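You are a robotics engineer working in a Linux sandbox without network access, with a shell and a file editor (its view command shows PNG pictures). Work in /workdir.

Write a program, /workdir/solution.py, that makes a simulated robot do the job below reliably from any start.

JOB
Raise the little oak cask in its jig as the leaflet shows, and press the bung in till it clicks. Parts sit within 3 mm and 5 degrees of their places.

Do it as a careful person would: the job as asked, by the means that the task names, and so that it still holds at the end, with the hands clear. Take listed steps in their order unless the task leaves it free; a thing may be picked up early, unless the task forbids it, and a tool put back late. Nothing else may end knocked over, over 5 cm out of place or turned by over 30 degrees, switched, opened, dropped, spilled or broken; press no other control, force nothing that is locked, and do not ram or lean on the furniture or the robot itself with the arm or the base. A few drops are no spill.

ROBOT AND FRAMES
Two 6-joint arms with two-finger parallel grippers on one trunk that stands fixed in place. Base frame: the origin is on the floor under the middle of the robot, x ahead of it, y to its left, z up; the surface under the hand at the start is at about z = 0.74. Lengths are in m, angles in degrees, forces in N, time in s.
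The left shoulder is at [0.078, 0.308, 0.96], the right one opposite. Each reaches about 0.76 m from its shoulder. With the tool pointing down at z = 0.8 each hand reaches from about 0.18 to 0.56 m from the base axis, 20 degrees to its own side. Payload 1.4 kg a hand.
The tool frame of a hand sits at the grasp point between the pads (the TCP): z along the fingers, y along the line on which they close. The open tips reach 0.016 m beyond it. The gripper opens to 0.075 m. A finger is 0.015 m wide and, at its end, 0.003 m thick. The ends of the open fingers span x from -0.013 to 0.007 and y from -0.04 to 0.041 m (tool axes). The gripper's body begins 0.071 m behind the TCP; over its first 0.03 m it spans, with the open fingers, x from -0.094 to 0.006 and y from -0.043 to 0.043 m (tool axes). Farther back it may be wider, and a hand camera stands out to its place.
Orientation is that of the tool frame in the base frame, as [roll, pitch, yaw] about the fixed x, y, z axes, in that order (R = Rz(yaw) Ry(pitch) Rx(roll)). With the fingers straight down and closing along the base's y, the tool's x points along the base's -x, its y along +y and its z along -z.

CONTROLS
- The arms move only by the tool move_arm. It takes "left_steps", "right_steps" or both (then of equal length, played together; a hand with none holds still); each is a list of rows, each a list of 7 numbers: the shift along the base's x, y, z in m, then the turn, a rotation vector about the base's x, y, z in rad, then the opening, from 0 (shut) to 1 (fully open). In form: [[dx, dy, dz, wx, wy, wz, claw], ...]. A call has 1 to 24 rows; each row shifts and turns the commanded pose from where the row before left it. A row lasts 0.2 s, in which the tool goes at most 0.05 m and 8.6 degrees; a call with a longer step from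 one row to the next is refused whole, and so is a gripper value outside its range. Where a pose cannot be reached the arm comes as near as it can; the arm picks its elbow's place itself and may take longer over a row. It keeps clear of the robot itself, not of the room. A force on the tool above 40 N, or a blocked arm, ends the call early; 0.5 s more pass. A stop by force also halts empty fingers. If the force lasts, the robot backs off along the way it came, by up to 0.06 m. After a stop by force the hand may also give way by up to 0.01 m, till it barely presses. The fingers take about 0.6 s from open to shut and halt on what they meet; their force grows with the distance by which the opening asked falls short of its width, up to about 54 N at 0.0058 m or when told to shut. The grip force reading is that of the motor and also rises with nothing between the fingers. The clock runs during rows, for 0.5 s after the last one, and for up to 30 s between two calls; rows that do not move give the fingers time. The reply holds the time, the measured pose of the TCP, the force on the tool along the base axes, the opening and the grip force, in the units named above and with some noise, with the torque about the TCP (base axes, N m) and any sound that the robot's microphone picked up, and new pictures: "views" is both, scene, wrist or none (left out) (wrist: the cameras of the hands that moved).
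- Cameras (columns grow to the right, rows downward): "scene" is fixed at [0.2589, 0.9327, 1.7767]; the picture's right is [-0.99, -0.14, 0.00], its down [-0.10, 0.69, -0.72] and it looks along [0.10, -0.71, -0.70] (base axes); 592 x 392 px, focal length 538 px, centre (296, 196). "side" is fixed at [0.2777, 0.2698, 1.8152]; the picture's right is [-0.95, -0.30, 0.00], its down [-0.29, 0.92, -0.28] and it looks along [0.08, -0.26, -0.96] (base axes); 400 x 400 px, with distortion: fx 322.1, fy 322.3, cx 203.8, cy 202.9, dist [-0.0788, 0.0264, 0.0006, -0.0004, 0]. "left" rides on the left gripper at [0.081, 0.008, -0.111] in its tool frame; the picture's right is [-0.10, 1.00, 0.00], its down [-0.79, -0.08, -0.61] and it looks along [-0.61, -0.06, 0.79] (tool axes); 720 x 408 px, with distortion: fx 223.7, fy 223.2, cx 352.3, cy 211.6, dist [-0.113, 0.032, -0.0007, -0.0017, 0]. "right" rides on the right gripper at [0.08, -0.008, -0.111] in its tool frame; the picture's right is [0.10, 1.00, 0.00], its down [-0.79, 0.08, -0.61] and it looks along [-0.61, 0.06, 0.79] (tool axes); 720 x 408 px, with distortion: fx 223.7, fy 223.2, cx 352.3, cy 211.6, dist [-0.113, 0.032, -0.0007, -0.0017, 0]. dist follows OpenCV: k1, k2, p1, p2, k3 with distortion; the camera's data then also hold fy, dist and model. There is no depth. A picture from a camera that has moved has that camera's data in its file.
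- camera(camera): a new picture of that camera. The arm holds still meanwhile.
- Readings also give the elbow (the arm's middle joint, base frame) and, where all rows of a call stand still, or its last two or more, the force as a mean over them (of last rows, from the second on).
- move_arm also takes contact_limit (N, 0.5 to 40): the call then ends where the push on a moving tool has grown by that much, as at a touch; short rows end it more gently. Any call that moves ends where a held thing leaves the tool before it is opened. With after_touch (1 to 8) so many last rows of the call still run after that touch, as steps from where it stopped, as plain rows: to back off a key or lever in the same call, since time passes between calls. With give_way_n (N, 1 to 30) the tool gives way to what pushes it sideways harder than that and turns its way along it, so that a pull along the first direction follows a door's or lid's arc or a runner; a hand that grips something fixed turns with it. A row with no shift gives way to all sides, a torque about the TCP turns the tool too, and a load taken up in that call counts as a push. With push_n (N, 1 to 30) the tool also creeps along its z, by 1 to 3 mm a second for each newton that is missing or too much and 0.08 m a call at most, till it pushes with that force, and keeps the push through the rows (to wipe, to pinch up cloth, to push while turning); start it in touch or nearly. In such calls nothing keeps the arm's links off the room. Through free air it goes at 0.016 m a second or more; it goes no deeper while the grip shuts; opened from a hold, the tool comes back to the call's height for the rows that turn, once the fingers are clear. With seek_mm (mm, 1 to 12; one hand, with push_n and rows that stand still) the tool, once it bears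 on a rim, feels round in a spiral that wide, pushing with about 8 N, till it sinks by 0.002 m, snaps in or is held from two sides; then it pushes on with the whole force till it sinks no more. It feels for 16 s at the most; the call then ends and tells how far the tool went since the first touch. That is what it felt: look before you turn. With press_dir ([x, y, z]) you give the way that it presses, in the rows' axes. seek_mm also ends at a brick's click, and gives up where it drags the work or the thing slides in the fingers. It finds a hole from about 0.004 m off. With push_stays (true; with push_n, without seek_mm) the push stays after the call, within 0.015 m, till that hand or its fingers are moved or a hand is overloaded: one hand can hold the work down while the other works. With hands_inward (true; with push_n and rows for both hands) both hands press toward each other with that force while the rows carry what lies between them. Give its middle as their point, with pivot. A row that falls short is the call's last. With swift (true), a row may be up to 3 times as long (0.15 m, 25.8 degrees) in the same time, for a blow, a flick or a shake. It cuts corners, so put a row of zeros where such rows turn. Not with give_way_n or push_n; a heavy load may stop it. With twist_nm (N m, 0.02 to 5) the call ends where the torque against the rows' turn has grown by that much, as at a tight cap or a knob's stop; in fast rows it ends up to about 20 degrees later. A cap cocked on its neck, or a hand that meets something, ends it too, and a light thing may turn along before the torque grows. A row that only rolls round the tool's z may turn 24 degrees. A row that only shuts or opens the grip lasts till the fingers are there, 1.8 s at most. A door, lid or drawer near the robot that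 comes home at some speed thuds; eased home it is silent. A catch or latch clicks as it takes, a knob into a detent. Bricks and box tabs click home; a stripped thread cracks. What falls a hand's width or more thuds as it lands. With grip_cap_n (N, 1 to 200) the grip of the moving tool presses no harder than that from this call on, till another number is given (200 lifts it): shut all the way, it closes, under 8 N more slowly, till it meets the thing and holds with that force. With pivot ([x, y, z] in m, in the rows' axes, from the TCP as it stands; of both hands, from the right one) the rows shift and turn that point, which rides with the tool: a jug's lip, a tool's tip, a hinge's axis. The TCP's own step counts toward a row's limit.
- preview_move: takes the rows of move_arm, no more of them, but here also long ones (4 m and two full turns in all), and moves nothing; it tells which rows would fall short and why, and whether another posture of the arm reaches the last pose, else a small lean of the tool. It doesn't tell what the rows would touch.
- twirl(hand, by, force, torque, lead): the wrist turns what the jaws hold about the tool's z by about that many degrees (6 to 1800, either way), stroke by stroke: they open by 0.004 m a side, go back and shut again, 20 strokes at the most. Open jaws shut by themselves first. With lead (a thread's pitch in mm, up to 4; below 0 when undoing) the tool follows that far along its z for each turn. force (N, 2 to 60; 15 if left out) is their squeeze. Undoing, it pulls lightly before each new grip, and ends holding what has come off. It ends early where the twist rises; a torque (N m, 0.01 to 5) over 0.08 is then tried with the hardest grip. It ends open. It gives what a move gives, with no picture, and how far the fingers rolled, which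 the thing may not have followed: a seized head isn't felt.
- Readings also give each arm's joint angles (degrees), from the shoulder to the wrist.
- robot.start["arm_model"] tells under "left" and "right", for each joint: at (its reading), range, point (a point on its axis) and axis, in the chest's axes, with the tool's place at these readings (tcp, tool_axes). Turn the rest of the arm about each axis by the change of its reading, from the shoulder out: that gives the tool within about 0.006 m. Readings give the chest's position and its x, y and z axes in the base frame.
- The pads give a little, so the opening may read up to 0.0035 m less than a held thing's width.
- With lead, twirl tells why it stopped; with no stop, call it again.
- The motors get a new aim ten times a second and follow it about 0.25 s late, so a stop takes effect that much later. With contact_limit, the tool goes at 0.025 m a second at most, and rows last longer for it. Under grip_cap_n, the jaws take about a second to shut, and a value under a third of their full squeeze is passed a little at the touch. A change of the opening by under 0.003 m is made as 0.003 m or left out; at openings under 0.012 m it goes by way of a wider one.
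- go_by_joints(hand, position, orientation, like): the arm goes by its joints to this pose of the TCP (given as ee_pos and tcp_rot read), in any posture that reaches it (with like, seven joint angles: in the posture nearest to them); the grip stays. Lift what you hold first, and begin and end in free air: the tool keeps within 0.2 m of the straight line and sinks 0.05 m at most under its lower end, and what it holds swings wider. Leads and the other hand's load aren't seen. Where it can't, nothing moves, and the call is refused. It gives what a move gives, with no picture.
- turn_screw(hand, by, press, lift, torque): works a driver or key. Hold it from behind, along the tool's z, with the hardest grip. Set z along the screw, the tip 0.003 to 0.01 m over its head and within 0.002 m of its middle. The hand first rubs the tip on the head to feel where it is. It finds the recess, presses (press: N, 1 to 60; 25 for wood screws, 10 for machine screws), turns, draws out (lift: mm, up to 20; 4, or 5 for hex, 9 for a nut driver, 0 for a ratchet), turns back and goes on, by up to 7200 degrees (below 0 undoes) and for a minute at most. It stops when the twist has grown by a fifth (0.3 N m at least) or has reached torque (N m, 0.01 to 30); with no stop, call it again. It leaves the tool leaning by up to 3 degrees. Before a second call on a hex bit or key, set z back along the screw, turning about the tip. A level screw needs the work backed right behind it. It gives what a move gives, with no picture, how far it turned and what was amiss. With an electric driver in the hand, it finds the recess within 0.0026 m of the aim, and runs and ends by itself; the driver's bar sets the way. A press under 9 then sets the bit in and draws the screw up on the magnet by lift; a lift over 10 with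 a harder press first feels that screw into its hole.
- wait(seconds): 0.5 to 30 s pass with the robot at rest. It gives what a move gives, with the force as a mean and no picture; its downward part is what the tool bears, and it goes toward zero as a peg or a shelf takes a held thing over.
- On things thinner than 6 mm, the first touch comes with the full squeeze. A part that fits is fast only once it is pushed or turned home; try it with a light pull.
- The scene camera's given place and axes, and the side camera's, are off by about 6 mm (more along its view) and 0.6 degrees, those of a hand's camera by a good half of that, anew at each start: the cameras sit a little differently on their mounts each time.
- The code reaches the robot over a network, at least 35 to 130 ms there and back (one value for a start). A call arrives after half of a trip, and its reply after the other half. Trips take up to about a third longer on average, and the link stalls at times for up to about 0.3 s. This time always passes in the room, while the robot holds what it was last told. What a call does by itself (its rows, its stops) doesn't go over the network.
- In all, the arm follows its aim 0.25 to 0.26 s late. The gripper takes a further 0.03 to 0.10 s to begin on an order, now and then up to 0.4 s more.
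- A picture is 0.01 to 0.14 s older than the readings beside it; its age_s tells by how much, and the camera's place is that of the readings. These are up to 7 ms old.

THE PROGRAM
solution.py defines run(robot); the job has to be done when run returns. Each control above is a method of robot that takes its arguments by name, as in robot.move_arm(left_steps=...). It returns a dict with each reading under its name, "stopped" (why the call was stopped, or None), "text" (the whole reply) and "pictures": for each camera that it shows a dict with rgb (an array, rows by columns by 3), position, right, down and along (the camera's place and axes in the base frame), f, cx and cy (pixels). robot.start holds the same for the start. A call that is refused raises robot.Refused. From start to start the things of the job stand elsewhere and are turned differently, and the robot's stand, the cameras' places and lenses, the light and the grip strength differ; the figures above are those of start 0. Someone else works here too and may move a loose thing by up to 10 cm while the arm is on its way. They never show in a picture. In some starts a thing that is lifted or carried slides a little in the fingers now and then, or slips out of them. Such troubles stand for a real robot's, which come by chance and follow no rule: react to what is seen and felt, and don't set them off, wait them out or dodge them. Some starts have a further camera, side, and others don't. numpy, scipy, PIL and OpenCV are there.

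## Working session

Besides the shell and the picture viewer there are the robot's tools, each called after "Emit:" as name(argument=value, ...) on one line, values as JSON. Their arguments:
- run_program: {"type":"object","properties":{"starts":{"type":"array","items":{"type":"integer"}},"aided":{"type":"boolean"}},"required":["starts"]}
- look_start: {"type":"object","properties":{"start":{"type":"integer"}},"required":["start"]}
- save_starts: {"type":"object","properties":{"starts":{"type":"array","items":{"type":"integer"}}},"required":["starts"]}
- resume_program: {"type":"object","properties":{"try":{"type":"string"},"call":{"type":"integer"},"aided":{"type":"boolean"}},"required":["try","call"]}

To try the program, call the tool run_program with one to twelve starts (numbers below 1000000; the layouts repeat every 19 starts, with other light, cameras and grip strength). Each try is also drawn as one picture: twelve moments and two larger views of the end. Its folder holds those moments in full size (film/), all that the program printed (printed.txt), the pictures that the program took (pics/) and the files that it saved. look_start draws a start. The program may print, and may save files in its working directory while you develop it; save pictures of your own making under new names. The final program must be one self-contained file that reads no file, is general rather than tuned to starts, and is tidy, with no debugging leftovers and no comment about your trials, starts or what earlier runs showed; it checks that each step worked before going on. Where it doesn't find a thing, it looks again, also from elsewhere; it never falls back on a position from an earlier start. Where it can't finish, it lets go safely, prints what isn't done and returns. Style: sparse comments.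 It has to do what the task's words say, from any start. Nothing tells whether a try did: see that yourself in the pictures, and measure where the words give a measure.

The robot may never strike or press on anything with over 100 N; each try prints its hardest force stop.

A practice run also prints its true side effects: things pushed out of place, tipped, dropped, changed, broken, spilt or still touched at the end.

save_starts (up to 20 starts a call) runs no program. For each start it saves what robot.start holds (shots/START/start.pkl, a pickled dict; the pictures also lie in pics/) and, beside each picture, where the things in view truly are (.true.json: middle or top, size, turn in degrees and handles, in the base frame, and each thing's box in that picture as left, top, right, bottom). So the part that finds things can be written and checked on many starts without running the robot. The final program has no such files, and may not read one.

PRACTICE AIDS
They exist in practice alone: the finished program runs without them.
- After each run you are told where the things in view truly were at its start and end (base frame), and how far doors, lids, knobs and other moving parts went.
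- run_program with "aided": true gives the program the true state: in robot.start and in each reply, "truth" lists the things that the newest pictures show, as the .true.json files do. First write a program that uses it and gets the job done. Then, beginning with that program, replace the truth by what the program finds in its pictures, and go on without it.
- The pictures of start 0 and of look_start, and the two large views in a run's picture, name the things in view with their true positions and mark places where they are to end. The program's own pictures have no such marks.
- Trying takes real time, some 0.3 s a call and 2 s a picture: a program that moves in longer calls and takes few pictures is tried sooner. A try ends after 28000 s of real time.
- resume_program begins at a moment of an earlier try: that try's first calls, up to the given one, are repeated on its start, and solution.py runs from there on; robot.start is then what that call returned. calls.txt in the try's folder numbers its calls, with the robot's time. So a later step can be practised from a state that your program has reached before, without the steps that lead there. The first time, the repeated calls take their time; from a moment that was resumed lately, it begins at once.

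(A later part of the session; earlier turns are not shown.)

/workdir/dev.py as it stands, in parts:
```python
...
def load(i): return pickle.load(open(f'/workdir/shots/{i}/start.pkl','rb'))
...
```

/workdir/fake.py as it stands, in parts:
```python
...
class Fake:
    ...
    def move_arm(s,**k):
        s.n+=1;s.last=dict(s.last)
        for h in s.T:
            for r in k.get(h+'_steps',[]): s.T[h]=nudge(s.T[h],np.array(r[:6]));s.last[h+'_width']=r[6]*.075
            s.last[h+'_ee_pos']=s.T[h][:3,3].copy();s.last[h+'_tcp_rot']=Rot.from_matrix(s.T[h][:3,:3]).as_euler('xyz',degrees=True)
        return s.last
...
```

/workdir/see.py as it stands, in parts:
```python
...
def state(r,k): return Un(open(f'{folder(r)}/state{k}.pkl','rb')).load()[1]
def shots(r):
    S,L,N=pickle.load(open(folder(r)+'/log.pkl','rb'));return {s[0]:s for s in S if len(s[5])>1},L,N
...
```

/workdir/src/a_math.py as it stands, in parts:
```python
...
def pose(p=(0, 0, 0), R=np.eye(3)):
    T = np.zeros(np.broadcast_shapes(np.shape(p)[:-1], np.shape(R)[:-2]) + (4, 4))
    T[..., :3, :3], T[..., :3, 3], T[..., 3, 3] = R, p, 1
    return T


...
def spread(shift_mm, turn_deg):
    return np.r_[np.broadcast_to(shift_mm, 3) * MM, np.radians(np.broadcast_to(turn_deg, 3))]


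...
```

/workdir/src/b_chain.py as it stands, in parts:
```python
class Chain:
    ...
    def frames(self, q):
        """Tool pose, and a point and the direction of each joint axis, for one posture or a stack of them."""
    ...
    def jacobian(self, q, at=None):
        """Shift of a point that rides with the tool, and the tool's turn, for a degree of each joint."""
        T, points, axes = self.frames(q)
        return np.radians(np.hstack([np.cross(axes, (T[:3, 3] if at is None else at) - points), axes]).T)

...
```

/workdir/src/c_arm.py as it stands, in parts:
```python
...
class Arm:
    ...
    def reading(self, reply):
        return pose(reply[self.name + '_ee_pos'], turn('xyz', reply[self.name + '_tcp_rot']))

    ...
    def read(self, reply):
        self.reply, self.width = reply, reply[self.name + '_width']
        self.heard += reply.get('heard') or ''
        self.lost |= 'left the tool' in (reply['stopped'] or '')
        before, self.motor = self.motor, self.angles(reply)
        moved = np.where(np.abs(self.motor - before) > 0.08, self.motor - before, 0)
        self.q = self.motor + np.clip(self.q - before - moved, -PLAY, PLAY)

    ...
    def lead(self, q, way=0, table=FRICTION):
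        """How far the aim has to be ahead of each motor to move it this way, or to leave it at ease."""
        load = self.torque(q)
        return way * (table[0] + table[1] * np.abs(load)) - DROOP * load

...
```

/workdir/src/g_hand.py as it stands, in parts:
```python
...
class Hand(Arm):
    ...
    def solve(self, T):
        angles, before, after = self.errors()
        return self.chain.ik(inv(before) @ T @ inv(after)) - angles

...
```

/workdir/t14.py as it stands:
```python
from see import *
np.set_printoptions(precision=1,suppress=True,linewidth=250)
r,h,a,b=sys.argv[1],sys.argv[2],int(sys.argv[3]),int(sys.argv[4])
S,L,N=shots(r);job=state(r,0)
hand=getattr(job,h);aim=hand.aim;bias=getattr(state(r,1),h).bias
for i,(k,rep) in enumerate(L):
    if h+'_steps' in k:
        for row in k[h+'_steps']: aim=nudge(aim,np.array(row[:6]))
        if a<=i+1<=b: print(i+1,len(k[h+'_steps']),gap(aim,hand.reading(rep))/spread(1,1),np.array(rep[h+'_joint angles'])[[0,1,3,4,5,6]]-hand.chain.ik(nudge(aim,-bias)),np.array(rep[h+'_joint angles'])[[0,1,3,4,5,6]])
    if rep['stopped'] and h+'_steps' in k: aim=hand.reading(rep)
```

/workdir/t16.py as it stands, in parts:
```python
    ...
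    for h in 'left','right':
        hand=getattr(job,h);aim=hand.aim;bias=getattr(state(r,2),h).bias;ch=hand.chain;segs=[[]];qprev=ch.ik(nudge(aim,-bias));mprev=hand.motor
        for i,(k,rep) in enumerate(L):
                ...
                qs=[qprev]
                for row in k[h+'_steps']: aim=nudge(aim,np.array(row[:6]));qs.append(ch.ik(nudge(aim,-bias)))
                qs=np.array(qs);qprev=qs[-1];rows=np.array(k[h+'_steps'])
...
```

```bash
cd /workdir && export OMP_NUM_THREADS=1 && cat > t18.py <<'E'
from see import *
np.set_printoptions(precision=2,suppress=True,linewidth=250)
for r in '024_start13','024_start6','024_start0':
    S,L,N=shots(r);job=state(r,0)
    for h in 'left','right':
        hand=getattr(job,h);ch=hand.chain;M=[];F=[];Q=[]
        for k,rep in L:
            if h+'_steps' in k and k.get('views'):
                q=np.array(rep[h+'_joint angles'])[[0,1,3,4,5,6]];M.append(gap(ch.fk(q),hand.reading(rep))/spread(1,1));Q.append(q)
                T,p,a=ch.frames(q);hd=np.radians(q[0]*ch.axis[0,2]);rad=np.array([np.cos(hd),np.sin(hd),0])
                links=[p[2]-p[1],p[3]-p[2],p[4]-p[3],T[:3,3]-p[4]]
                F.append(np.c_[np.eye(3),rad,np.cross([0,0,1],rad),np.array([l/norm(l) for l in links[:3]]).T,T[:3,:3],ch.jacobian(q)[:3,1:4]*1000])
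        M,F,Q=np.array(M),np.array(F),np.array(Q)
        A=F.reshape(-1,F.shape[2]);b=M[:,:3].ravel();x=np.linalg.solve(A.T@A+1e-2*np.eye(A.shape[1]),A.T@b)
        print(r,h,'mean',M.mean(0),'sd',M.std(0),'fit sd',(b-A@x).reshape(-1,3).std(0),x)
E
python3 t18.py; python3 t14.py 024_start13 left 488 533 | cut -c1-140 | awk 'NR<60'
```

```text
024_start13 left mean [-0.05  0.08 -0.18  0.    0.   -0.01] sd [0.25 0.28 0.31 0.04 0.05 0.05] fit sd [0.25 0.27 0.31] [-0.25  0.14  0.23  0.04 -0.03 -0.13  0.11 -0.14  0.09  0.1   0.22  0.05 -0.04 -0.02]
024_start13 right mean [-0.01  0.06 -0.14 -0.    0.01 -0.  ] sd [0.21 0.3  0.28 0.04 0.04 0.05] fit sd [0.17 0.3  0.28] [ 0.02 -0.05 -0.02 -0.47  0.07 -0.52  0.83  0.32 -0.03  0.06  0.06  0.01 -0.15  0.21]
024_start6 left mean [ 0.11  0.03 -0.01  0.    0.01 -0.  ] sd [0.22 0.27 0.31 0.04 0.06 0.05] fit sd [0.22 0.26 0.3 ] [ 0.15 -0.19  0.19 -0.82  0.15  0.03  0.11 -0.11  0.14  0.03  0.13  0.11 -0.14 -0.05]
024_start6 right mean [ 0.05  0.04  0.05  0.01  0.01 -0.  ] sd [0.22 0.26 0.31 0.05 0.06 0.05] fit sd [0.21 0.25 0.31] [-0.01 -0.06 -0.2   0.32  0.07  0.06 -0.04 -0.04  0.08 -0.   -0.07 -0.03  0.02  0.01]
024_start0 left mean [-0.02 -0.07  0.08 -0.   -0.   -0.01] sd [0.24 0.27 0.33 0.04 0.05 0.05] fit sd [0.24 0.27 0.33] [-0.27 -0.02  0.02  0.51  0.08  0.03 -0.14 -0.24  0.02  0.    0.14 -0.02  0.04 -0.03]
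024_start0 right mean [ 0.02 -0.03  0.12 -0.   -0.   -0.  ] sd [0.22 0.27 0.31 0.05 0.05 0.05] fit sd [0.2  0.27 0.3 ] [-0.09  0.14 -0.15  0.21 -0.11  0.11 -0.15 -0.15  0.   -0.13 -0.04 -0.01  0.01 -0.02]
488 10 [  1.4   1.7 -20.2   0.7   2.1  -0.1] [-0.2  2.5  0.  -0.1  0.1 -0.4] [ 11.4  40.3  57.4  71.2  56.1 -71.3]
489 13 [-10.5   4.3  -1.6   0.6   1.4  -1.8] [-0.1 -0.9  1.   2.  -1.  -1.8] [ 28.7  30.2  65.1  57.8  68.1 -39.4]
490 12 [-10.9   0.4  -1.3   0.4   2.1  -0.3] [ 0.4 -0.6  0.4  1.9 -0.6  0.7] [ 35.9  38.6  62.6  37.9  73.5 -15.1]
491 1 [-10.8   0.5  -1.2   0.4   2.1  -0.3] [ 0.4 -0.6  0.4  1.9 -0.6  0.7] [ 35.9  38.6  62.6  37.9  73.5 -15.1]
492 11 [ 2.2  2.5  5.4 -0.6 -0.4 -0.1] [-0.4 -0.7  0.4 -0.4 -0.6 -0.3] [38.9 48.5 51.2 42.8 81.7 -6.5]
493 1 [ 2.2  2.4  5.4 -0.6 -0.4 -0.1] [-0.4 -0.7  0.4 -0.4 -0.6 -0.3] [38.9 48.5 51.2 42.8 81.7 -6.5]
494 3 [ -1.1   1.3 -10.3   0.8   1.2   0.1] [-0.1  1.2 -0.3  0.5 -0.1  0.1] [38.8 49.7 50.6 42.6 81.6 -5. ]
495 3 [ 0.1 -0.3 -2.2  0.2  0.4  0.2] [-0.   0.6 -0.8  0.5  0.   0.3] [38.8 49.1 50.  42.7 81.6 -4.5]
496 3 [-2.   3.  -7.8  0.9  1.1  0.1] [-0.1  0.7 -0.1  0.8  0.1 -0.1] [38.7 49.7 49.9 43.6 81.9 -4.6]
497 3 [ 0.3  0.5 -2.2  0.3  0.3  0.1] [-0.   0.5 -0.6  0.5  0.1 -0. ] [38.7 49.6 49.2 43.3 81.9 -4.5]
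498 3 [-2.8  0.2 -8.3  0.9  1.2 -0. ] [ 0.1  1.  -0.5  0.9  0.   0.2] [38.8 50.2 49.1 44.1 81.9 -4.1]
499 3 [ 0.1 -0.7 -3.2  0.1  0.4  0.3] [ 0.1  0.7 -0.7  0.3  0.   0.3] [38.9 50.2 48.5 43.6 81.9 -4.3]
500 3 [-0.6  2.5 -7.   0.8  0.8  0.1] [-0.2  0.7 -0.1  0.6  0.  -0.1] [38.7 50.5 48.3 44.5 81.9 -4.9]
501 1 [-0.5  2.5 -6.7  0.7  0.8  0.1] [-0.2  0.7 -0.2  0.6  0.  -0.1] [38.7 50.5 48.2 44.5 81.9 -4.9]
502 3 [ 0.3  1.1 -1.6  0.3  0.3  0. ] [-0.1  0.4 -0.7  0.6  0.   0. ] [38.6 50.4 47.3 44.6 81.9 -4.1]
503 3 [ 0.1  0.6 -3.9  0.4  0.4  0.1] [-0.   0.7 -0.6  0.5  0.1 -0.1] [38.6 50.7 47.2 44.9 81.9 -4.2]
504 3 [ 1.1 -0.9 -5.1  0.5  0.6 -0.1] [-0.   1.5 -1.9  1.1  0.  -0.1] [38.6 51.8 45.4 45.7 81.9 -4.1]
505 3 [ 0.7  0.2 -2.1  0.5  0.6  0.1] [-0.   1.3 -2.2  1.7 -0.  -0. ] [38.6 51.8 44.6 46.9 81.8 -4.1]
506 3 [ 0.6  0.  -4.4  0.5  0.5  0.1] [-0.1  1.1 -1.4  1.   0.1 -0. ] [38.5 52.  44.6 46.9 81.9 -4.1]
507 3 [-0.4  0.4 -8.6  0.7  0.9 -0.1] [-0.   1.2 -0.8  0.6  0.1 -0. ] [38.5 52.4 44.5 46.9 81.9 -3.9]
508 3 [-0.9  0.5 -4.6  0.6  0.5 -0. ] [ 0.1  0.5 -0.2  0.4  0.1 -0.1] [38.6 51.8 44.6 46.9 81.9 -4. ]
509 1 [-0.9  0.4 -4.6  0.6  0.5 -0. ] [ 0.1  0.5 -0.2  0.4  0.1 -0.1] [38.6 51.8 44.6 46.9 81.9 -4. ]
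510 3 [-1.2  0.1 -6.1  0.5  0.6 -0. ] [ 0.   0.6 -0.2  0.3  0.  -0. ] [38.6 52.3 44.5 46.9 81.9 -4. ]
511 3 [-1.3  0.9 -6.8  0.7  0.6  0.1] [ 0.1  0.5  0.2  0.2  0.2 -0. ] [38.7 52.3 44.6 46.9 82.2 -4. ]
512 1 [-1.2  0.8 -6.7  0.7  0.6  0.1] [ 0.1  0.5  0.2  0.2  0.2 -0. ] [38.7 52.3 44.6 46.9 82.2 -4. ]
513 1 [-1.1  0.8 -6.6  0.7  0.6  0.1] [ 0.1  0.5  0.1  0.2  0.2 -0. ] [38.7 52.3 44.5 46.9 82.2 -4. ]
514 3 [ 0.2  0.5 -8.1  0.4  0.7  0.2] [-0.1  0.8 -0.  -0.1 -0.1  0.2] [38.6 53.4 44.3 46.1 82.1 -3.2]
515 3 [-0.5  0.8  0.6  0.2  0.4  0. ] [-0.   0.5 -1.2  1.1  0.   0.1] [38.6 53.4 42.9 47.4 81.7 -3.6]
516 3 [-0.1  0.  -5.6  0.6  0.5 -0.1] [ 0.   1.  -1.   0.7  0.1 -0.1] [38.6 54.  42.8 47.4 81.7 -3.9]
517 3 [2.2 3.  0.1 0.2 0.5 0.3] [-0.4  0.7 -1.5  1.2 -0.1 -0. ] [39.2 53.9 41.7 48.3 82.5 -3.9]
518 3 [ 1.1 -0.1 -6.2  0.5  0.6  0.1] [-0.1  1.5 -1.6  0.8 -0.   0.1] [39.1 54.9 41.1 48.4 82.4 -4. ]
519 3 [-0.4  0.7  0.9  0.3  0.4 -0. ] [-0.   0.9 -2.1  1.6  0.  -0. ] [39.1 54.9 39.5 49.8 82.4 -4.2]
520 3 [-0.4  0.  -4.9  0.5  0.6  0.1] [-0.   1.1 -1.3  0.9  0.1  0.1] [39.1 55.3 39.7 49.8 82.4 -4.2]
521 1 [-0.4  0.  -4.8  0.5  0.6  0.1] [-0.   1.1 -1.3  0.9  0.1  0.1] [39.1 55.3 39.7 49.8 82.4 -4.2]
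522 1 [-0.3  0.  -4.7  0.5  0.6  0.1] [-0.   1.1 -1.4  0.9  0.1  0.1] [39.1 55.3 39.6 49.8 82.4 -4.2]
523 3 [-0.4  0.2 -2.8  0.2  0.4  0.2] [-0.   0.3  0.   0.  -0.   0.2] [39.1 55.4 40.4 48.6 82.6 -3.2]
524 3 [-0.4 -0.6 -3.4  0.7  0.9 -0.1] [ 0.1  2.3 -4.1  2.9  0.  -0. ] [39.2 57.7 36.  51.4 82.8 -3. ]
525 3 [  1.6   1.2 -10.9   0.8   1.1   0.1] [-0.3  2.6 -2.9  1.8 -0.2 -0. ] [38.9 59.  35.3 51.8 82.7 -3. ]
526 3 [0.1 0.1 1.9 0.3 0.3 0. ] [-0.   1.3 -3.2  2.3  0.   0. ] [38.9 58.2 33.9 52.9 82.9 -3. ]
527 3 [-1.6 -0.7 -5.8  0.7  1.  -0.1] [ 0.1  2.  -3.1  2.2 -0.2  0.1] [39.  59.4 32.9 53.8 82.7 -3.2]
528 3 [ 1.5  2.  -5.2  0.3  0.7  0.4] [-0.3  1.2 -1.4  1.  -0.1  0.2] [39.5 59.3 33.4 53.1 83.2 -2.7]
529 1 [ 1.6  1.9 -5.   0.3  0.7  0.4] [-0.3  1.2 -1.5  1.  -0.1  0.2] [39.5 59.3 33.3 53.1 83.2 -2.7]
530 1 [-0.7  0.9  5.9  0.2  0.2 -0. ] [ 0.   0.9 -3.2  2.5  0.  -0. ] [39.5 59.7 29.8 55.5 83.2 -2.7]
531 2 [ 1.3 -0.8  3.9  0.  -0.  -0. ] [ 0.   1.6 -3.8  2.2  0.  -0. ] [39.5 60.4 29.2 55.2 83.2 -2.7]
532 8 [ 5.5 -2.   5.9 -0.5 -0.7  0.1] [ -0.1   6.3 -13.6   6.3   0.1  -0. ] [39.3 62.  14.6 62.6 83.2 -2.7]
533 1 [ 5.3 -1.8  4.4 -0.3 -0.5  0.1] [ -0.1   6.3 -13.3   6.3   0.1  -0. ] [39.3 62.  14.9 62.6 83.2 -2.7]
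```

```bash
cd /workdir && export OMP_NUM_THREADS=1 && cat > t19.py <<'E'
import pickle,numpy as np
np.set_printoptions(precision=2,suppress=True,linewidth=250)
OUT=pickle.load(open('t16.pkl','rb'))
R=np.array([(m[2],way[2],e[2],e[1] if mono[1] else np.nan,m[1],h=='left') for r,h,s in OUT for n,e,mono,A,way,m,tq in s if mono[2]])
for lo,hi in zip([10,25,32,40,48,56,65,80],[25,32,40,48,56,65,80,130]):
    for w in -1,1:
        k=(R[:,0]>=lo)&(R[:,0]<hi)&(R[:,1]==w)
        if k.any(): print(lo,hi,w,k.sum(),np.percentile(R[k,2],[10,25,50,75,90]))
for r,h,s in OUT:
    if r.endswith(('start13','start6')) and h=='left':
        print(r,[(n,int(m[2]),int(way[2]),round(float(e[2]),1)) for n,e,mono,A,way,m,tq in s if mono[2]])
E
python3 t19.py
```

```text
25 32 -1 3 [-1.88 -1.28 -0.28  0.21  0.5 ]
32 40 -1 13 [-1.75 -1.63 -0.09  0.56  1.85]
32 40 1 5 [-0.37  0.04  0.59  1.06  1.29]
40 48 -1 52 [-1.33 -0.56  0.05  0.86  1.39]
40 48 1 6 [-0.82 -0.4  -0.32 -0.18  0.26]
48 56 -1 119 [-1.03 -0.69 -0.03  0.38  0.87]
48 56 1 27 [-1.52 -0.46 -0.03  0.32  0.71]
56 65 -1 189 [-0.93 -0.41  0.07  0.44  0.92]
56 65 1 130 [-0.89 -0.43 -0.1   0.41  0.87]
65 80 -1 76 [-1.04 -0.59 -0.27  0.04  0.53]
65 80 1 133 [-0.6  -0.28  0.02  0.33  0.78]
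80 130 -1 53 [-0.65 -0.46 -0.24 -0.01  0.13]
80 130 1 93 [-0.62 -0.34 -0.18  0.07  0.28]
024_start13 [(9, 67, -1, -0.7), (11, 91, 1, -0.1), (13, 95, 1, -0.3), (23, 55, -1, -0.1), (25, 64, 1, 0.7), (27, 71, 1, -0.4), (36, 134, 1, -0.6), (38, 137, 1, 0.0), (47, 136, -1, 0.4), (48, 57, -1, 0.6), (50, 58, 1, -0.2), (54, 62, 1, 0.5), (68, 55, -1, -1.6), (70, 119, 1, -0.1), (72, 121, 1, 0.1), (81, 119, -1, 0.0), (83, 58, -1, 0.1), (85, 61, 1, 0.8), (99, 57, -1, -0.1), (102, 142, 1, -0.4), (104, 145, 1, -0.0), (106, 146, 1, 0.1), (113, 143, -1, -0.2), (115, 56, -1, 0.1), (117, 61, 1, -0.2), (145, 54, -1, -1.0), (150, 66, -1, -0.4), (152, 64, -1, -0.1), (159, 67, 1, -0.4), (161, 71, 1, -0.6), (163, 58, -1, -0.4), (165, 40, -1, -1.4), (183, 36, 1, -0.7), (194, 42, 1, -0.4), (209, 68, 1, -0.6), (211, 61, -1, -0.1), (213, 60, -1, 0.4), (218, 61, 1, -0.6), (220, 68, 1, -0.6), (224, 49, -1, -1.2), (256, 37, -1, 0.1), (359, 59, -1, -1.1), (361, 63, 1, -1.2), (363, 67, 1, -1.1), (370, 65, -1, -1.5), (372, 60, -1, -1.2), (376, 52, 1, -1.9), (414, 34, -1, -1.6), (472, 53, -1, -3.3), (474, 61, 1, -1.5), (476, 64, 1, -1.3), (488, 57, -1, -1.2), (490, 62, -1, -0.9), (492, 51, -1, -1.0)]
024_start6 [(8, 68, -1, -0.3), (10, 88, 1, -1.1), (12, 94, 1, 0.0), (87, 132, 1, -0.2), (89, 134, 1, -0.1), (91, 135, 1, 0.3), (98, 133, -1, -0.1), (100, 54, -1, 0.5), (102, 57, 1, -0.3), (134, 50, -1, -0.1), (139, 63, -1, 0.5), (141, 61, -1, 1.0), (150, 63, 1, 0.4), (152, 72, 1, 0.2), (154, 61, 1, 0.3), (156, 42, -1, -0.5), (186, 32, -1, -1.8), (329, 60, -1, -0.9), (331, 65, 1, -0.2), (333, 67, 1, -0.7), (338, 64, -1, -1.2), (340, 61, -1, -0.4), (373, 48, -1, 0.7), (435, 68, -1, -1.1), (437, 61, -1, -1.0), (439, 58, -1, -1.2), (449, 61, 1, -0.6), (451, 66, 1, -0.5), (455, 44, -1, -1.3), (496, 35, -1, -2.2),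 (557, 58, -1, 0.6), (559, 62, 1, 0.2), (561, 64, 1, -0.3), (566, 61, -1, -0.2), (568, 54, -1, -0.9), (571, 50, -1, -1.0), (572, 46, -1, -1.5), (574, 52, 1, -1.8), (576, 53, 1, -1.4), (578, 61, 1, -2.6), (580, 64, 1, -2.1), (588, 53, -1, -0.5), (590, 45, -1, -0.2), (593, 50, -1, -0.7), (615, 41, -1, -1.3)]
```

```bash
cd /workdir && export OMP_NUM_THREADS=1 && cat > t20.py <<'E'
from see import *
import warnings;warnings.simplefilter('ignore')
np.set_printoptions(precision=3,suppress=True,linewidth=250)
DATA=[]
for d in sorted(glob.glob('runs/024_*')):
    r=d[5:];S,L,N=shots(r);DATA.append((r,L,state(r,0)))
def test(f,show=False):
    E=[]
    for r,L,job in DATA:
        for h in 'left','right':
            hand=getattr(job,h);aim=hand.aim;ch=hand.chain;mprev=hand.motor;ser=[]
            for i,(k,rep) in enumerate(L):
                m=np.array(rep[h+'_joint angles'])[[0,1,3,4,5,6]]
                if h+'_steps' in k:
                    rows=np.array(k[h+'_steps'])[:,:6];As=[aim];rr=f(rows);Rs=Rot.from_rotvec(rr[:,3:]).as_matrix()
                    for v,R in zip(rr,Rs): aim=pose(aim[:3,3]+v[:3],R@aim[:3,:3]);As.append(aim)
                    if len(rows)>=7 and np.abs(rows[-3:,:6]).max()<1e-9 and not rep['stopped']:
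                        qs=ch.ik(np.array(As));dq=np.diff(qs,axis=0)[:-3];way=np.sign(dq[-1]);mono=np.all(dq[-3:]*way>0,axis=0)&((m-mprev)*way>1.0)
                        e=np.where(mono,m-(qs[-1]-hand.lead(m,way)),np.nan);E.append(e);ser.append((i+1,e[2]))
                if rep['stopped']: break
                mprev=m
    return 1.48*np.nanmedian(np.abs(E),0)
print('none',test(lambda v:v))
for a,b in (4,9),(3,9),(9,3),(9,4),(4,3),(4,4):
    print(a,b,test(lambda v:np.c_[v[:,:3].round(a),v[:,3:].round(b)]))
for a,b in (1e-4,0),(3e-4,0),(0,1e-3),(0,3e-3):
    print('dead',a,b,test(lambda v:np.c_[v[:,:3]*(norm(v[:,:3],axis=1)>a)[:,None],v[:,3:]*(norm(v[:,3:],axis=1)>b)[:,None]]))
E
time python3 t20.py
```

```text
none [0.154 0.329 0.587 0.519 0.196 0.227]
4 9 [0.13  0.285 0.509 0.477 0.188 0.196]
3 9 [0.755 2.037 2.849 2.228 0.315 0.85 ]
9 3 [0.21  0.435 0.811 0.806 0.401 0.369]
9 4 [0.153 0.335 0.568 0.474 0.204 0.239]
4 3 [0.229 0.403 0.833 0.788 0.403 0.357]
4 4 [0.133 0.287 0.494 0.471 0.194 0.207]
dead 0.0001 0 [0.154 0.329 0.587 0.519 0.196 0.227]
dead 0.0003 0 [0.154 0.336 0.587 0.508 0.199 0.227]
dead 0 0.001 [0.163 0.336 0.617 0.499 0.22  0.218]
dead 0 0.003 [0.223 0.539 1.013 1.01  0.41  0.502]
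real	0m11.545s
user	0m11.286s
sys	0m0.222s
```

```bash
cd /workdir && export OMP_NUM_THREADS=1 && sed -i 's/aim=nudge(aim,np.array(row\[:6\]))/aim=nudge(aim,np.array(row[:6]).round(4))/; s/bias=getattr(state(r,2),h).bias/bias=np.zeros(6)/' t16.py && python3 -W ignore t16.py 024 2>&1 | cut -c5-200; python3 t17.py; python3 t19.py | head -13
```

```text
start0 left 8 53 offset [-0.72  0.02  0.3   0.06 -0.02  0.17] rms before [0.14 0.4  0.62 0.56 0.22 0.22] after [0.15 0.23 0.42 0.44 0.21 0.38]
start0 left 824 12 offset [-0.66 -0.33  0.74 -0.06 -0.01  0.09] rms before [0.14 0.25 0.34 0.54 0.14 0.2 ] after [0.14 0.17 0.34 0.54 0.14 0.12]
start0 right 2 77 offset [-0.48  0.32  0.36 -0.09  0.12  0.08] rms before [0.11 0.28 0.54 0.49 0.23 0.19] after [0.11 0.28 0.43 0.38 0.22 0.2 ]
start0 right 810 16 offset [ 0.19 -0.05  1.16 -0.06 -0.21  0.1 ] rms before [0.14 0.26 0.31 0.25 0.13 0.16] after [0.13 0.22 0.26 0.25 0.16 0.15]
start10 left 8 37 offset [-0.47 -0.54  0.19 -0.01  0.03 -0.2 ] rms before [0.19 0.26 0.51 0.46 0.24 0.24] after [0.21 0.23 0.5  0.45 0.22 0.29]
start10 right 2 52 offset [-0.19  0.38  0.84 -0.01 -0.04  0.11] rms before [0.14 0.81 0.38 0.31 0.13 0.21] after [0.14 0.84 0.35 0.29 0.12 0.2 ]
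start11 left 155 54 offset [ 0.17  0.13  0.29 -0.05 -0.06  0.22] rms before [0.11 0.26 0.54 0.43 0.22 0.26] after [0.13 0.22 0.43 0.37 0.22 0.18]
start11 right 2 20 offset [ 0.14  0.05  0.88  0.03 -0.04 -0.01] rms before [0.16 0.2  0.25 0.25 0.12 0.18] after [0.16 0.19 0.19 0.25 0.13 0.18]
start11 right 80 9 offset [ 0.68  0.12  1.07  0.18 -0.07 -0.04] rms before [0.01 0.23 0.27 0.19 0.22 0.18] after [0.08 0.19 0.22 0.18 0.23 0.17]
start11 right 103 6 offset [ 0.98  0.41  0.56  0.28 -0.16  0.03] rms before [0.07 0.27 0.14 0.37 0.06 0.2 ] after [0.01 0.19 0.21 0.16 0.03 0.1 ]
start11 right 120 52 offset [ 0.31 -0.31  0.78 -0.03 -0.15 -0.08] rms before [0.07 0.37 0.41 0.3  0.16 0.18] after [0.08 0.35 0.39 0.3  0.14 0.2 ]
start11 right 713 47 offset [-0.22 -0.35  0.15  0.05 -0.01  0.06] rms before [0.08 0.24 0.26 0.28 0.21 0.18] after [0.09 0.21 0.24 0.27 0.23 0.14]
start13 left 9 64 offset [-0.26  0.28  0.58 -0.08  0.04 -0.06] rms before [0.18 0.42 0.74 0.53 0.23 0.23] after [0.22 0.37 0.69 0.49 0.24 0.31]
start13 right 3 34 offset [-0.    0.01  1.51 -0.07 -0.09  0.04] rms before [0.14 0.27 0.44 0.46 0.13 0.16] after [0.13 0.26 0.38 0.39 0.13 0.16]
start15 left 8 54 offset [-0.04 -0.43  1.01 -0.02 -0.13 -0.11] rms before [0.13 0.26 0.41 0.37 0.17 0.2 ] after [0.17 0.23 0.38 0.36 0.18 0.21]
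start15 right 2 87 offset [ 0.49  0.09  0.58  0.09 -0.21 -0.06] rms before [0.13 0.28 0.57 0.56 0.24 0.22] after [0.13 0.26 0.54 0.53 0.26 0.21]
start4 left 8 51 offset [-0.46 -0.5   0.48 -0.04  0.04  0.06] rms before [0.15 0.27 0.52 0.52 0.21 0.2 ] after [0.19 0.24 0.49 0.48 0.21 0.23]
start4 left 908 12 offset [ 0.11 -0.07  1.62 -0.11 -0.35  0.05] rms before [0.13 0.33 0.38 0.33 0.12 0.18] after [0.13 0.15 0.34 0.23 0.07 0.16]
start4 right 2 83 offset [0.24 0.4  0.29 0.01 0.14 0.1 ] rms before [0.11 0.33 0.7  0.57 0.21 0.19] after [0.13 0.3  0.41 0.41 0.2  0.22]
start4 right 832 26 offset [ 3.33  1.32  4.15  0.36 -1.22  0.12] rms before [0.27 0.34 0.75 0.82 0.4  0.28] after [0.25 0.26 0.45 0.25 0.53 0.24]
start6 left 8 52 offset [-0.52 -0.83  0.95 -0.04  0.   -0.26] rms before [0.16 0.8  0.8  0.72 0.44 0.38] after [0.19 0.84 0.64 0.6  0.39 0.44]
start6 right 2 90 offset [-0.21  0.44  0.54 -0.01  0.03  0.19] rms before [0.17 0.28 0.52 0.41 0.2  0.2 ] after [0.18 0.26 0.45 0.34 0.19 0.23]
start6 right 832 11 offset [-2.45 -1.25 -4.14 -0.8   0.68  0.46] rms before [ nan 0.97 1.24 0.82  nan  nan] after [ nan 0.76 1.17 0.7   nan  nan]
start8 left 8 19 offset [-0.33 -0.17  0.67  0.06  0.   -0.14] rms before [0.09 0.36 0.71 0.67 0.17 0.17] after [0.11 0.34 0.63 0.56 0.2  0.2 ]
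start8 left 380 21 offset [ 0.51  0.37  2.85 -0.15 -0.35  0.08] rms before [0.11 0.48 0.65 0.35 0.19 0.16] after [0.08 0.3  0.64 0.37 0.16 0.17]
start8 right 2 23 offset [ 0.24  0.5   1.25  0.04 -0.03  0.12] rms before [0.11 0.24 0.66 0.56 0.13 0.18] after [0.12 0.25 0.56 0.55 0.13 0.19]
start8 right 238 26 offset [ 0.02 -0.17  1.21  0.09 -0.08  0.04] rms before [0.1  0.24 0.44 0.41 0.18 0.2 ] after [0.13 0.18 0.41 0.4  0.19 0.23]
start0 l [0.44 0.7  0.54] [0.25 0.38 0.45] [0.28 0.37 0.44] [0.21 0.37 0.46] [0.22 0.4  0.38] | [-0.52 -0.88 -0.4 ] [ 0.03  0.04 -0.06] [-0.02  0.03  0.2 ] [-0.01 -0.01  0.27]
start0 r [0.28 0.45 0.49] [0.32 0.43 0.4 ] [0.31 0.4  0.41] [0.24 0.37 0.36] [0.25 0.36 0.37] | [-0.2   0.24  0.29] [0.06 0.12 0.02] [ 0.01 -0.05  0.48] [-0.01  0.01 -0.07]
start10 l [0.25 0.5  0.45] [0.24 0.52 0.43] [0.23 0.48 0.43] [0.24 0.43 0.37] [0.24 0.42 0.33] | [-0.38 -0.05 -0.2 ] [-0.04 -0.   -0.03] [-0.   -0.04  0.3 ] [0.01 0.01 0.26]
start10 r [0.38 0.4  0.24] [0.28 0.38 0.26] [0.29 0.36 0.28] [0.24 0.41 0.27] [0.25 0.41 0.26] | [0.01 0.19 0.1 ] [ 0.02 -0.04 -0.03] [-0.02 -0.    0.16] [-0.   -0.   -0.03]
start11 l [0.23 0.48 0.48] [0.27 0.54 0.39] [0.23 0.5  0.4 ] [0.24 0.53 0.33] [0.21 0.53 0.33] | [-1.18 -0.55  0.31] [ 0.07 -0.06  0.08] [ 0.02 -0.05 -0.03] [-0.02 -0.01 -0.11]
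start11 r [0.31 0.31 0.3 ] [0.3  0.38 0.35] [0.31 0.37 0.34] [0.25 0.35 0.29] [0.25 0.36 0.29] | [ 0.57  0.26 -0.5 ] [-0.03  0.04 -0.04] [-0.04  0.04 -0.09] [ 0.   -0.01 -0.07]
start11 r [0.19 0.25 0.25] [0.16 0.22 0.28] [0.17 0.26 0.26] [0.15 0.22 0.26] [0.18 0.22 0.27] | [-0.41 -0.59 -0.59] [-0.03  0.02  0.03] [-0.02 -0.05  0.29] [ 0.01 -0.    0.05]
start13 l [0.25 0.54 0.44] [0.33 0.42 0.34] [0.34 0.42 0.38] [0.32 0.38 0.4 ] [0.31 0.39 0.36] | [-0.45  0.8   0.74] [ 0.12 -0.02 -0.08] [ 0.01 -0.04 -0.01] [-0.02 -0.01  0.21]
start13 r [0.28 0.54 0.46] [0.26 0.41 0.49] [0.28 0.41 0.44] [0.28 0.4  0.44] [0.29 0.4  0.34] | [-0.33  0.04  1.32] [ 0.02 -0.06  0.07] [ 0.01 -0.01 -0.03] [-0.01 -0.   -0.35]
start15 l [0.28 0.46 0.35] [0.31 0.45 0.32] [0.29 0.31 0.38] [0.3  0.3  0.37] [0.3  0.3  0.37] | [-0.56  0.36  0.31] [-0.06  0.03  0.02] [ 0.01 -0.05  0.18] [0.01 0.04 0.11]
start15 r [0.25 0.32 0.51] [0.25 0.36 0.45] [0.27 0.35 0.45] [0.25 0.33 0.44] [0.25 0.33 0.4 ] | [-0.22 -0.2   0.17] [0.15 0.04 0.08] [-0.01 -0.   -0.48] [-0.01  0.    0.11]
start4 l [0.19 0.52 0.66] [0.16 0.45 0.54] [0.17 0.5  0.61] [0.16 0.47 0.51] [0.17 0.47 0.44] | [-0.58 -0.61  0.31] [ 0.06 -0.05 -0.07] [ 0.   -0.03  0.27] [-0.01  0.    0.2 ]
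start4 r [0.35 0.67 0.63] [0.33 0.39 0.4 ] [0.33 0.38 0.39] [0.29 0.4  0.38] [0.29 0.4  0.38] | [ 1.01  0.03 -0.11] [-0.11  0.03 -0.01] [-0.01 -0.02  0.47] [0.   0.   0.11]
start6 l [0.4  0.62 0.63] [0.4  0.69 0.47] [0.39 0.62 0.43] [0.3  0.55 0.44] [0.28 0.56 0.42] | [ 1.33 -0.12  0.1 ] [-0.07  0.06 -0.02] [-0.06  0.08 -0.03] [ 0.01 -0.01  0.12]
start6 r [0.3  0.4  0.45] [0.3  0.42 0.39] [0.29 0.4  0.38] [0.29 0.42 0.38] [0.29 0.42 0.37] | [0.52 0.08 0.38] [ 0.01  0.03 -0.  ] [-0.01  0.02  0.05] [-0.    0.01  0.07]
25 32 -1 3 [-1.06 -0.48  0.49  0.52  0.54]
32 40 -1 13 [-1.56 -0.59  0.09  1.76  2.49]
32 40 1 5 [0.51 0.52 0.59 0.8  1.49]
40 48 -1 52 [-1.24 -0.86 -0.19  0.49  1.08]
40 48 1 6 [-0.72 -0.64 -0.05  0.38  0.48]
48 56 -1 119 [-0.96 -0.59 -0.12  0.28  0.62]
48 56 1 27 [-0.96 -0.44 -0.13  0.25  0.8 ]
56 65 -1 189 [-0.74 -0.4  -0.04  0.29  0.65]
56 65 1 130 [-0.57 -0.34 -0.09  0.32  0.62]
65 80 -1 76 [-0.86 -0.52 -0.27  0.03  0.38]
65 80 1 133 [-0.46 -0.27 -0.02  0.21  0.47]
80 130 -1 53 [-0.53 -0.35 -0.15  0.02  0.15]
80 130 1 93 [-0.45 -0.3  -0.09  0.1   0.27]
```

```bash
cd /workdir && export OMP_NUM_THREADS=1 && sed -i 's/aim=nudge(aim,np.array(row\[:6\]))/aim=nudge(aim,np.array(row[:6]).round(4))/; s/bias=getattr(state(r,1),h).bias/bias=np.zeros(6)/' t14.py; python3 t14.py 024_start13 left 502 533 | cut -c1-140; python3 t19.py | tail -2
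```

```text
502 3 [-2.1  2.6 -2.1  0.2  0.2  0.1] [-0.1 -0.8  1.8 -0.7  0.1  0.1] [38.6 50.4 47.3 44.6 81.9 -4.1]
503 3 [-2.4  2.1 -4.4  0.3  0.3  0.1] [ 0.  -0.6  1.9 -0.8  0.1  0. ] [38.6 50.7 47.2 44.9 81.9 -4.2]
504 3 [-1.4  0.7 -5.6  0.4  0.5 -0.1] [ 0.   0.1  0.7 -0.2  0.1 -0. ] [38.6 51.8 45.4 45.7 81.9 -4.1]
505 3 [-1.7  1.8 -2.6  0.4  0.5  0.1] [ 0.  -0.1  0.4  0.3 -0.   0.1] [38.6 51.8 44.6 46.9 81.8 -4.1]
506 3 [-1.8  1.7 -4.9  0.4  0.5  0.1] [-0.  -0.3  1.4 -0.5  0.1  0. ] [38.5 52.  44.6 46.9 81.9 -4.1]
507 3 [-2.9  2.  -9.1  0.6  0.8 -0.1] [ 0.  -0.3  2.  -0.8  0.1  0. ] [38.5 52.4 44.5 46.9 81.9 -3.9]
508 3 [-3.4  2.1 -5.   0.5  0.4  0. ] [ 0.1 -1.   2.6 -1.   0.1 -0. ] [38.6 51.8 44.6 46.9 81.9 -4. ]
509 1 [-3.4  2.  -5.   0.5  0.4  0. ] [ 0.1 -1.   2.6 -1.   0.1 -0. ] [38.6 51.8 44.6 46.9 81.9 -4. ]
510 3 [-3.6  1.8 -6.5  0.4  0.6  0. ] [ 0.  -0.8  2.6 -1.2  0.   0. ] [38.6 52.3 44.5 46.9 81.9 -4. ]
511 3 [-3.7  2.6 -7.1  0.6  0.5  0.1] [ 0.1 -0.9  3.  -1.2  0.2  0. ] [38.7 52.3 44.6 46.9 82.2 -4. ]
512 1 [-3.6  2.5 -7.   0.6  0.5  0.1] [ 0.1 -0.9  3.  -1.2  0.2  0. ] [38.7 52.3 44.6 46.9 82.2 -4. ]
513 1 [-3.5  2.5 -6.9  0.6  0.5  0.1] [ 0.1 -0.9  2.9 -1.2  0.2  0. ] [38.7 52.3 44.5 46.9 82.2 -4. ]
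514 3 [-2.3  2.2 -8.5  0.4  0.6  0.2] [-0.1 -0.7  2.9 -1.6 -0.   0.3] [38.6 53.4 44.3 46.1 82.1 -3.2]
515 3 [-3.   2.5  0.2  0.1  0.3  0. ] [ 0.  -1.1  1.8 -0.4  0.1  0.1] [38.6 53.4 42.9 47.4 81.7 -3.6]
516 3 [-2.6  1.7 -6.   0.5  0.4 -0.1] [ 0.  -0.5  2.  -0.8  0.1 -0.1] [38.6 54.  42.8 47.4 81.7 -3.9]
517 3 [-0.3  4.7 -0.3  0.1  0.4  0.3] [-0.4 -0.9  1.6 -0.4 -0.1  0.1] [39.2 53.9 41.7 48.3 82.5 -3.9]
518 3 [-1.5  1.6 -6.6  0.4  0.6  0.2] [-0.1 -0.1  1.5 -0.8 -0.   0.1] [39.1 54.9 41.1 48.4 82.4 -4. ]
519 3 [-2.9  2.4  0.5  0.2  0.3 -0. ] [ 0.  -0.8  1.2 -0.1  0.1  0.1] [39.1 54.9 39.5 49.8 82.4 -4.2]
520 3 [-3.   1.8 -5.3  0.5  0.6  0.1] [ 0.  -0.7  2.2 -0.8  0.1  0.2] [39.1 55.3 39.7 49.8 82.4 -4.2]
521 1 [-3.   1.8 -5.2  0.4  0.5  0.1] [ 0.  -0.7  2.2 -0.8  0.1  0.2] [39.1 55.3 39.7 49.8 82.4 -4.2]
522 1 [-2.9  1.8 -5.1  0.4  0.5  0.1] [ 0.  -0.7  2.1 -0.8  0.1  0.2] [39.1 55.3 39.6 49.8 82.4 -4.2]
523 3 [-3.   2.  -3.2  0.1  0.3  0.2] [ 0.  -1.6  3.6 -1.8  0.   0.3] [39.1 55.4 40.4 48.6 82.6 -3.2]
524 3 [-3.   1.1 -3.9  0.7  0.9 -0.1] [ 0.1  0.5 -0.5  1.   0.1  0. ] [39.2 57.7 36.  51.4 82.8 -3. ]
525 3 [ -1.    2.9 -11.4   0.7   1.1   0.1] [-0.2  0.6  1.  -0.3 -0.2  0.1] [38.9 59.  35.3 51.8 82.7 -3. ]
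526 3 [-2.5  1.9  1.4  0.2  0.3  0. ] [ 0.  -0.8  1.   0.1  0.   0.1] [38.9 58.2 33.9 52.9 82.9 -3. ]
527 3 [-4.2  1.  -6.4  0.6  1.  -0.1] [ 0.1 -0.2  1.4 -0.1 -0.1  0.1] [39.  59.4 32.9 53.8 82.7 -3.2]
528 3 [-1.1  3.8 -5.8  0.2  0.6  0.5] [-0.2 -1.2  3.4 -1.5 -0.   0.3] [39.5 59.3 33.4 53.1 83.2 -2.7]
529 1 [-1.   3.7 -5.6  0.2  0.6  0.5] [-0.2 -1.2  3.3 -1.5 -0.   0.3] [39.5 59.3 33.3 53.1 83.2 -2.7]
530 1 [-3.4  2.7  5.3  0.2  0.1  0. ] [ 0.1 -1.9  2.3 -0.3  0.1  0. ] [39.5 59.7 29.8 55.5 83.2 -2.7]
531 2 [-1.4  1.   3.3 -0.  -0.1  0. ] [ 0.1 -1.2  1.7 -0.6  0.1  0. ] [39.5 60.4 29.2 55.2 83.2 -2.7]
532 8 [ 2.9 -0.2  5.3 -0.5 -0.7  0.1] [-0.1  2.  -5.   1.9  0.1  0. ] [39.3 62.  14.6 62.6 83.2 -2.7]
533 1 [ 2.7  0.   3.8 -0.4 -0.6  0.1] [-0.1  2.  -4.7  1.9  0.1  0. ] [39.3 62.  14.9 62.6 83.2 -2.7]
024_start13 [(9, 67, -1, -0.7), (11, 91, 1, -0.1), (13, 95, 1, -0.3), (23, 55, -1, -0.1), (25, 64, 1, 0.7), (27, 71, 1, -0.4), (36, 134, 1, -0.6), (38, 137, 1, 0.0), (47, 136, -1, 0.4), (48, 57, -1, 0.5), (50, 58, 1, -0.3), (54, 62, 1, 0.5), (68, 55, -1, -1.6), (70, 119, 1, -0.1), (72, 121, 1, 0.0), (81, 119, -1, -0.0), (83, 58, -1, 0.3), (85, 61, 1, 1.0), (99, 57, -1, 0.1), (102, 142, 1, -0.3), (104, 145, 1, 0.1), (106, 146, 1, 0.2), (113, 143, -1, -0.0), (115, 56, -1, 0.5), (117, 61, 1, 0.2), (145, 54, -1, -0.6), (150, 66, -1, -0.1), (152, 64, -1, 0.3), (159, 67, 1, -0.1), (161, 71, 1, -0.3), (163, 58, -1, 0.1), (165, 40, -1, -0.6), (183, 36, 1, 0.5), (194, 42, 1, 0.6), (209, 68, 1, 0.1), (211, 61, -1, 0.6), (213, 60, -1, 1.2), (218, 61, 1, 0.1), (220, 68, 1, 0.1), (224, 49, -1, 0.1), (256, 37, -1, 3.0), (359, 59, -1, -0.4), (361, 63, 1, -0.6), (363, 67, 1, -0.5), (370, 65, -1, -0.8), (372, 60, -1, -0.5), (376, 52, 1, -0.3), (414, 34, -1, 1.8), (472, 53, -1, -2.1), (474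, 61, 1, -0.5), (476, 64, 1, -0.3), (488, 57, -1, 0.0), (490, 62, -1, 0.6), (492, 51, -1, 1.2)]
024_start6 [(8, 68, -1, -0.1), (10, 88, 1, -0.9), (12, 94, 1, 0.2), (87, 132, 1, -0.2), (89, 134, 1, -0.1), (91, 135, 1, 0.3), (98, 133, -1, -0.1), (100, 54, -1, 0.5), (102, 57, 1, -0.4), (134, 50, -1, -0.1), (139, 63, -1, 0.5), (141, 61, -1, 1.1), (150, 63, 1, 0.4), (152, 72, 1, 0.2), (154, 61, 1, 0.4), (156, 42, -1, -0.6), (186, 32, -1, -1.8), (329, 60, -1, -0.6), (331, 65, 1, 0.1), (333, 67, 1, -0.4), (338, 64, -1, -0.8), (340, 61, -1, -0.0), (373, 48, -1, 0.4), (435, 68, -1, -0.9), (437, 61, -1, -0.7), (439, 58, -1, -0.8), (449, 61, 1, -0.2), (451, 66, 1, -0.3), (455, 44, -1, -0.9), (496, 35, -1, -1.8), (557, 58, -1, 1.1), (559, 62, 1, 0.7), (561, 64, 1, 0.1), (566, 61, -1, 0.4), (568, 54, -1, -0.3), (571, 50, -1, -0.5), (572, 46, -1, -0.8), (574, 52, 1, -1.3), (576, 53, 1, -1.0), (578, 61, 1, -2.2), (580, 64, 1, -1.9), (588, 53, -1, -0.3), (590, 45, -1, 0.2), (593, 50, -1, -0.2), (615, 41, -1, -0.8)]
```

```bash
cd /workdir && cat > solution.py <<'E'
def run(robot):
    import numpy as np
    def go(a,b,n):
        for _ in range(n): r=robot.move_arm(left_steps=[a+[1]]*24,right_steps=[b+[1]]*24)
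        print(a,b,n,r['left_ee_pos'],r['left_tcp_rot'],r['right_ee_pos'],r['right_tcp_rot'])
    go([0,0.0003,0,0,0,0],[0,0,0,0,0,0.003],1)
    go([0,0.0003,0,0,0,0],[0,0,0,0,0,0.003],1)
    go([0,0.00004,0,0,0,0],[0,0,0,0,0,0.00004],15)
    go([0,0.00006,0,0,0,0],[0,0,0,0,0,0.00006],15)
    go([0,0.00014,0,0,0,0],[0,0,0,0,0,0.00014],10)
    go([0,0.0003,0,0,0,0],[0,0,0,0,0,0.003],1)
E
```

```text
(no output)
```

Emit:
run_program(starts=[8], aided=true)

```text
start 8: the program ran to its end; ended at 232 s after 43 calls; force stops 0; side effects: none; picture: runs/026_start8/film.png
truly, at the start (base frame, m): small hoop middle [0.398, 0.167, 0.748], turned -97.0 degrees; large hoop middle [0.394, -0.239, 0.747], turned -94.0 degrees; large hoop middle [0.395, 0.339, 0.747], turned -96.0 degrees; small hoop middle [0.404, -0.379, 0.748], turned -89.0 degrees; cask bottom middle [0.436, 0.021, 0.757], turned -85.0 degrees; oak stave middle [0.508, 0.092, 0.818], turned -90.0 degrees; oak stave middle [0.508, 0.148, 0.818], turned -90.0 degrees; oak stave middle [0.508, 0.204, 0.818], turned -90.0 degrees; oak stave middle [0.508, 0.26, 0.818], turned -90.0 degrees; oak stave middle [0.508, 0.316, 0.818], turned -90.0 degrees; oak stave middle [0.508, -0.192, 0.818], turned -90.0 degrees; oak stave middle [0.508, -0.248, 0.818], turned -90.0 degrees; oak stave middle [0.508, -0.304, 0.818], turned -90.0 degrees; oak stave middle [0.508, -0.36, 0.818], turned -90.0 degrees; cask head middle [0.396, -0.101, 0.754], turned -82.0 degrees; bung middle [0.521, -0.479, 0.754], turned -76.0 degrees
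truly, at the end (base frame, m): small hoop middle [0.398, 0.167, 0.748], turned -97.0 degrees; large hoop middle [0.394, -0.239, 0.747], turned -94.0 degrees; large hoop middle [0.395, 0.339, 0.747], turned -96.0 degrees; small hoop middle [0.404, -0.379, 0.748], turned -89.0 degrees; cask bottom middle [0.436, 0.021, 0.757], turned -85.0 degrees; oak stave middle [0.508, 0.092, 0.818], turned -90.0 degrees; oak stave middle [0.508, 0.148, 0.818], turned -90.0 degrees; oak stave middle [0.508, 0.204, 0.818], turned -90.0 degrees; oak stave middle [0.508, 0.26, 0.818], turned -90.0 degrees; oak stave middle [0.508, 0.316, 0.818], turned -90.0 degrees; oak stave middle [0.508, -0.192, 0.818], turned -90.0 degrees; oak stave middle [0.508, -0.248, 0.818], turned -90.0 degrees; oak stave middle [0.508, -0.304, 0.818], turned -90.0 degrees; oak stave middle [0.508, -0.36, 0.818], turned -90.0 degrees; cask head middle [0.396, -0.101, 0.754], turned -82.0 degrees; bung middle [0.521, -0.479, 0.754], turned -76.0 degrees
[0, 0.0003, 0, 0, 0, 0] [0, 0, 0, 0, 0, 0.003] 1 [0.2832, 0.4282, 0.9784] [180.0, -1.0, -179.5] [0.2818, -0.1797, 1.0138] [179.2, -0.2, -176.9]
[0, 0.0003, 0, 0, 0, 0] [0, 0, 0, 0, 0, 0.003] 1 [0.2818, 0.4342, 0.9782] [-180.0, -1.1, -179.4] [0.2811, -0.1797, 1.0139] [179.2, -0.1, -172.8]
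[0, 4e-05, 0, 0, 0, 0] [0, 0, 0, 0, 0, 4e-05] 15 [0.2846, 0.4378, 0.9797] [179.8, -0.6, -179.2] [0.2816, -0.1778, 1.0143] [179.1, 0.1, -172.3]
[0, 6e-05, 0, 0, 0, 0] [0, 0, 0, 0, 0, 6e-05] 15 [0.284, 0.4704, 0.9788] [179.8, -0.6, -179.4] [0.2818, -0.1775, 1.0141] [179.2, 0.0, -172.2]
[0, 0.00014, 0, 0, 0, 0] [0, 0, 0, 0, 0, 0.00014] 10 [0.2844, 0.4949, 0.9798] [179.7, -0.5, -179.4] [0.2818, -0.1787, 1.0142] [179.2, 0.0, -169.9]
[0, 0.0003, 0, 0, 0, 0] [0, 0, 0, 0, 0, 0.003] 1 [0.2851, 0.5016, 0.9787] [179.8, -0.7, -179.5] [0.2818, -0.1801, 1.0138] [179.2, 0.0, -166.2]
```

```bash
cd /workdir && export OMP_NUM_THREADS=1 && python3 - <<'E'
s=open('t20.py').read()
s=s[:s.index("print('none'")]+'''
print('44',test(lambda v:v.round(4)))
print('rotvec deg2',test(lambda v:np.c_[v[:,:3].round(4),np.radians(np.degrees(v[:,3:]).round(2))]))
print('euler deg2',test(lambda v:np.c_[v[:,:3].round(4),Rot.from_euler('xyz',Rot.from_rotvec(v[:,3:]).as_euler('xyz',degrees=True).round(2),degrees=True).as_rotvec()]))
print('rotvec deg3',test(lambda v:np.c_[v[:,:3].round(4),np.radians(np.degrees(v[:,3:]).round(3))]))
'''
open('t21.py','w').write(s)
E
python3 t21.py
```

```text
44 [0.133 0.287 0.494 0.471 0.194 0.207]
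rotvec deg2 [0.133 0.262 0.422 0.423 0.184 0.184]
euler deg2 [0.133 0.293 0.467 0.467 0.194 0.197]
rotvec deg3 [0.134 0.28  0.51  0.477 0.189 0.202]
```

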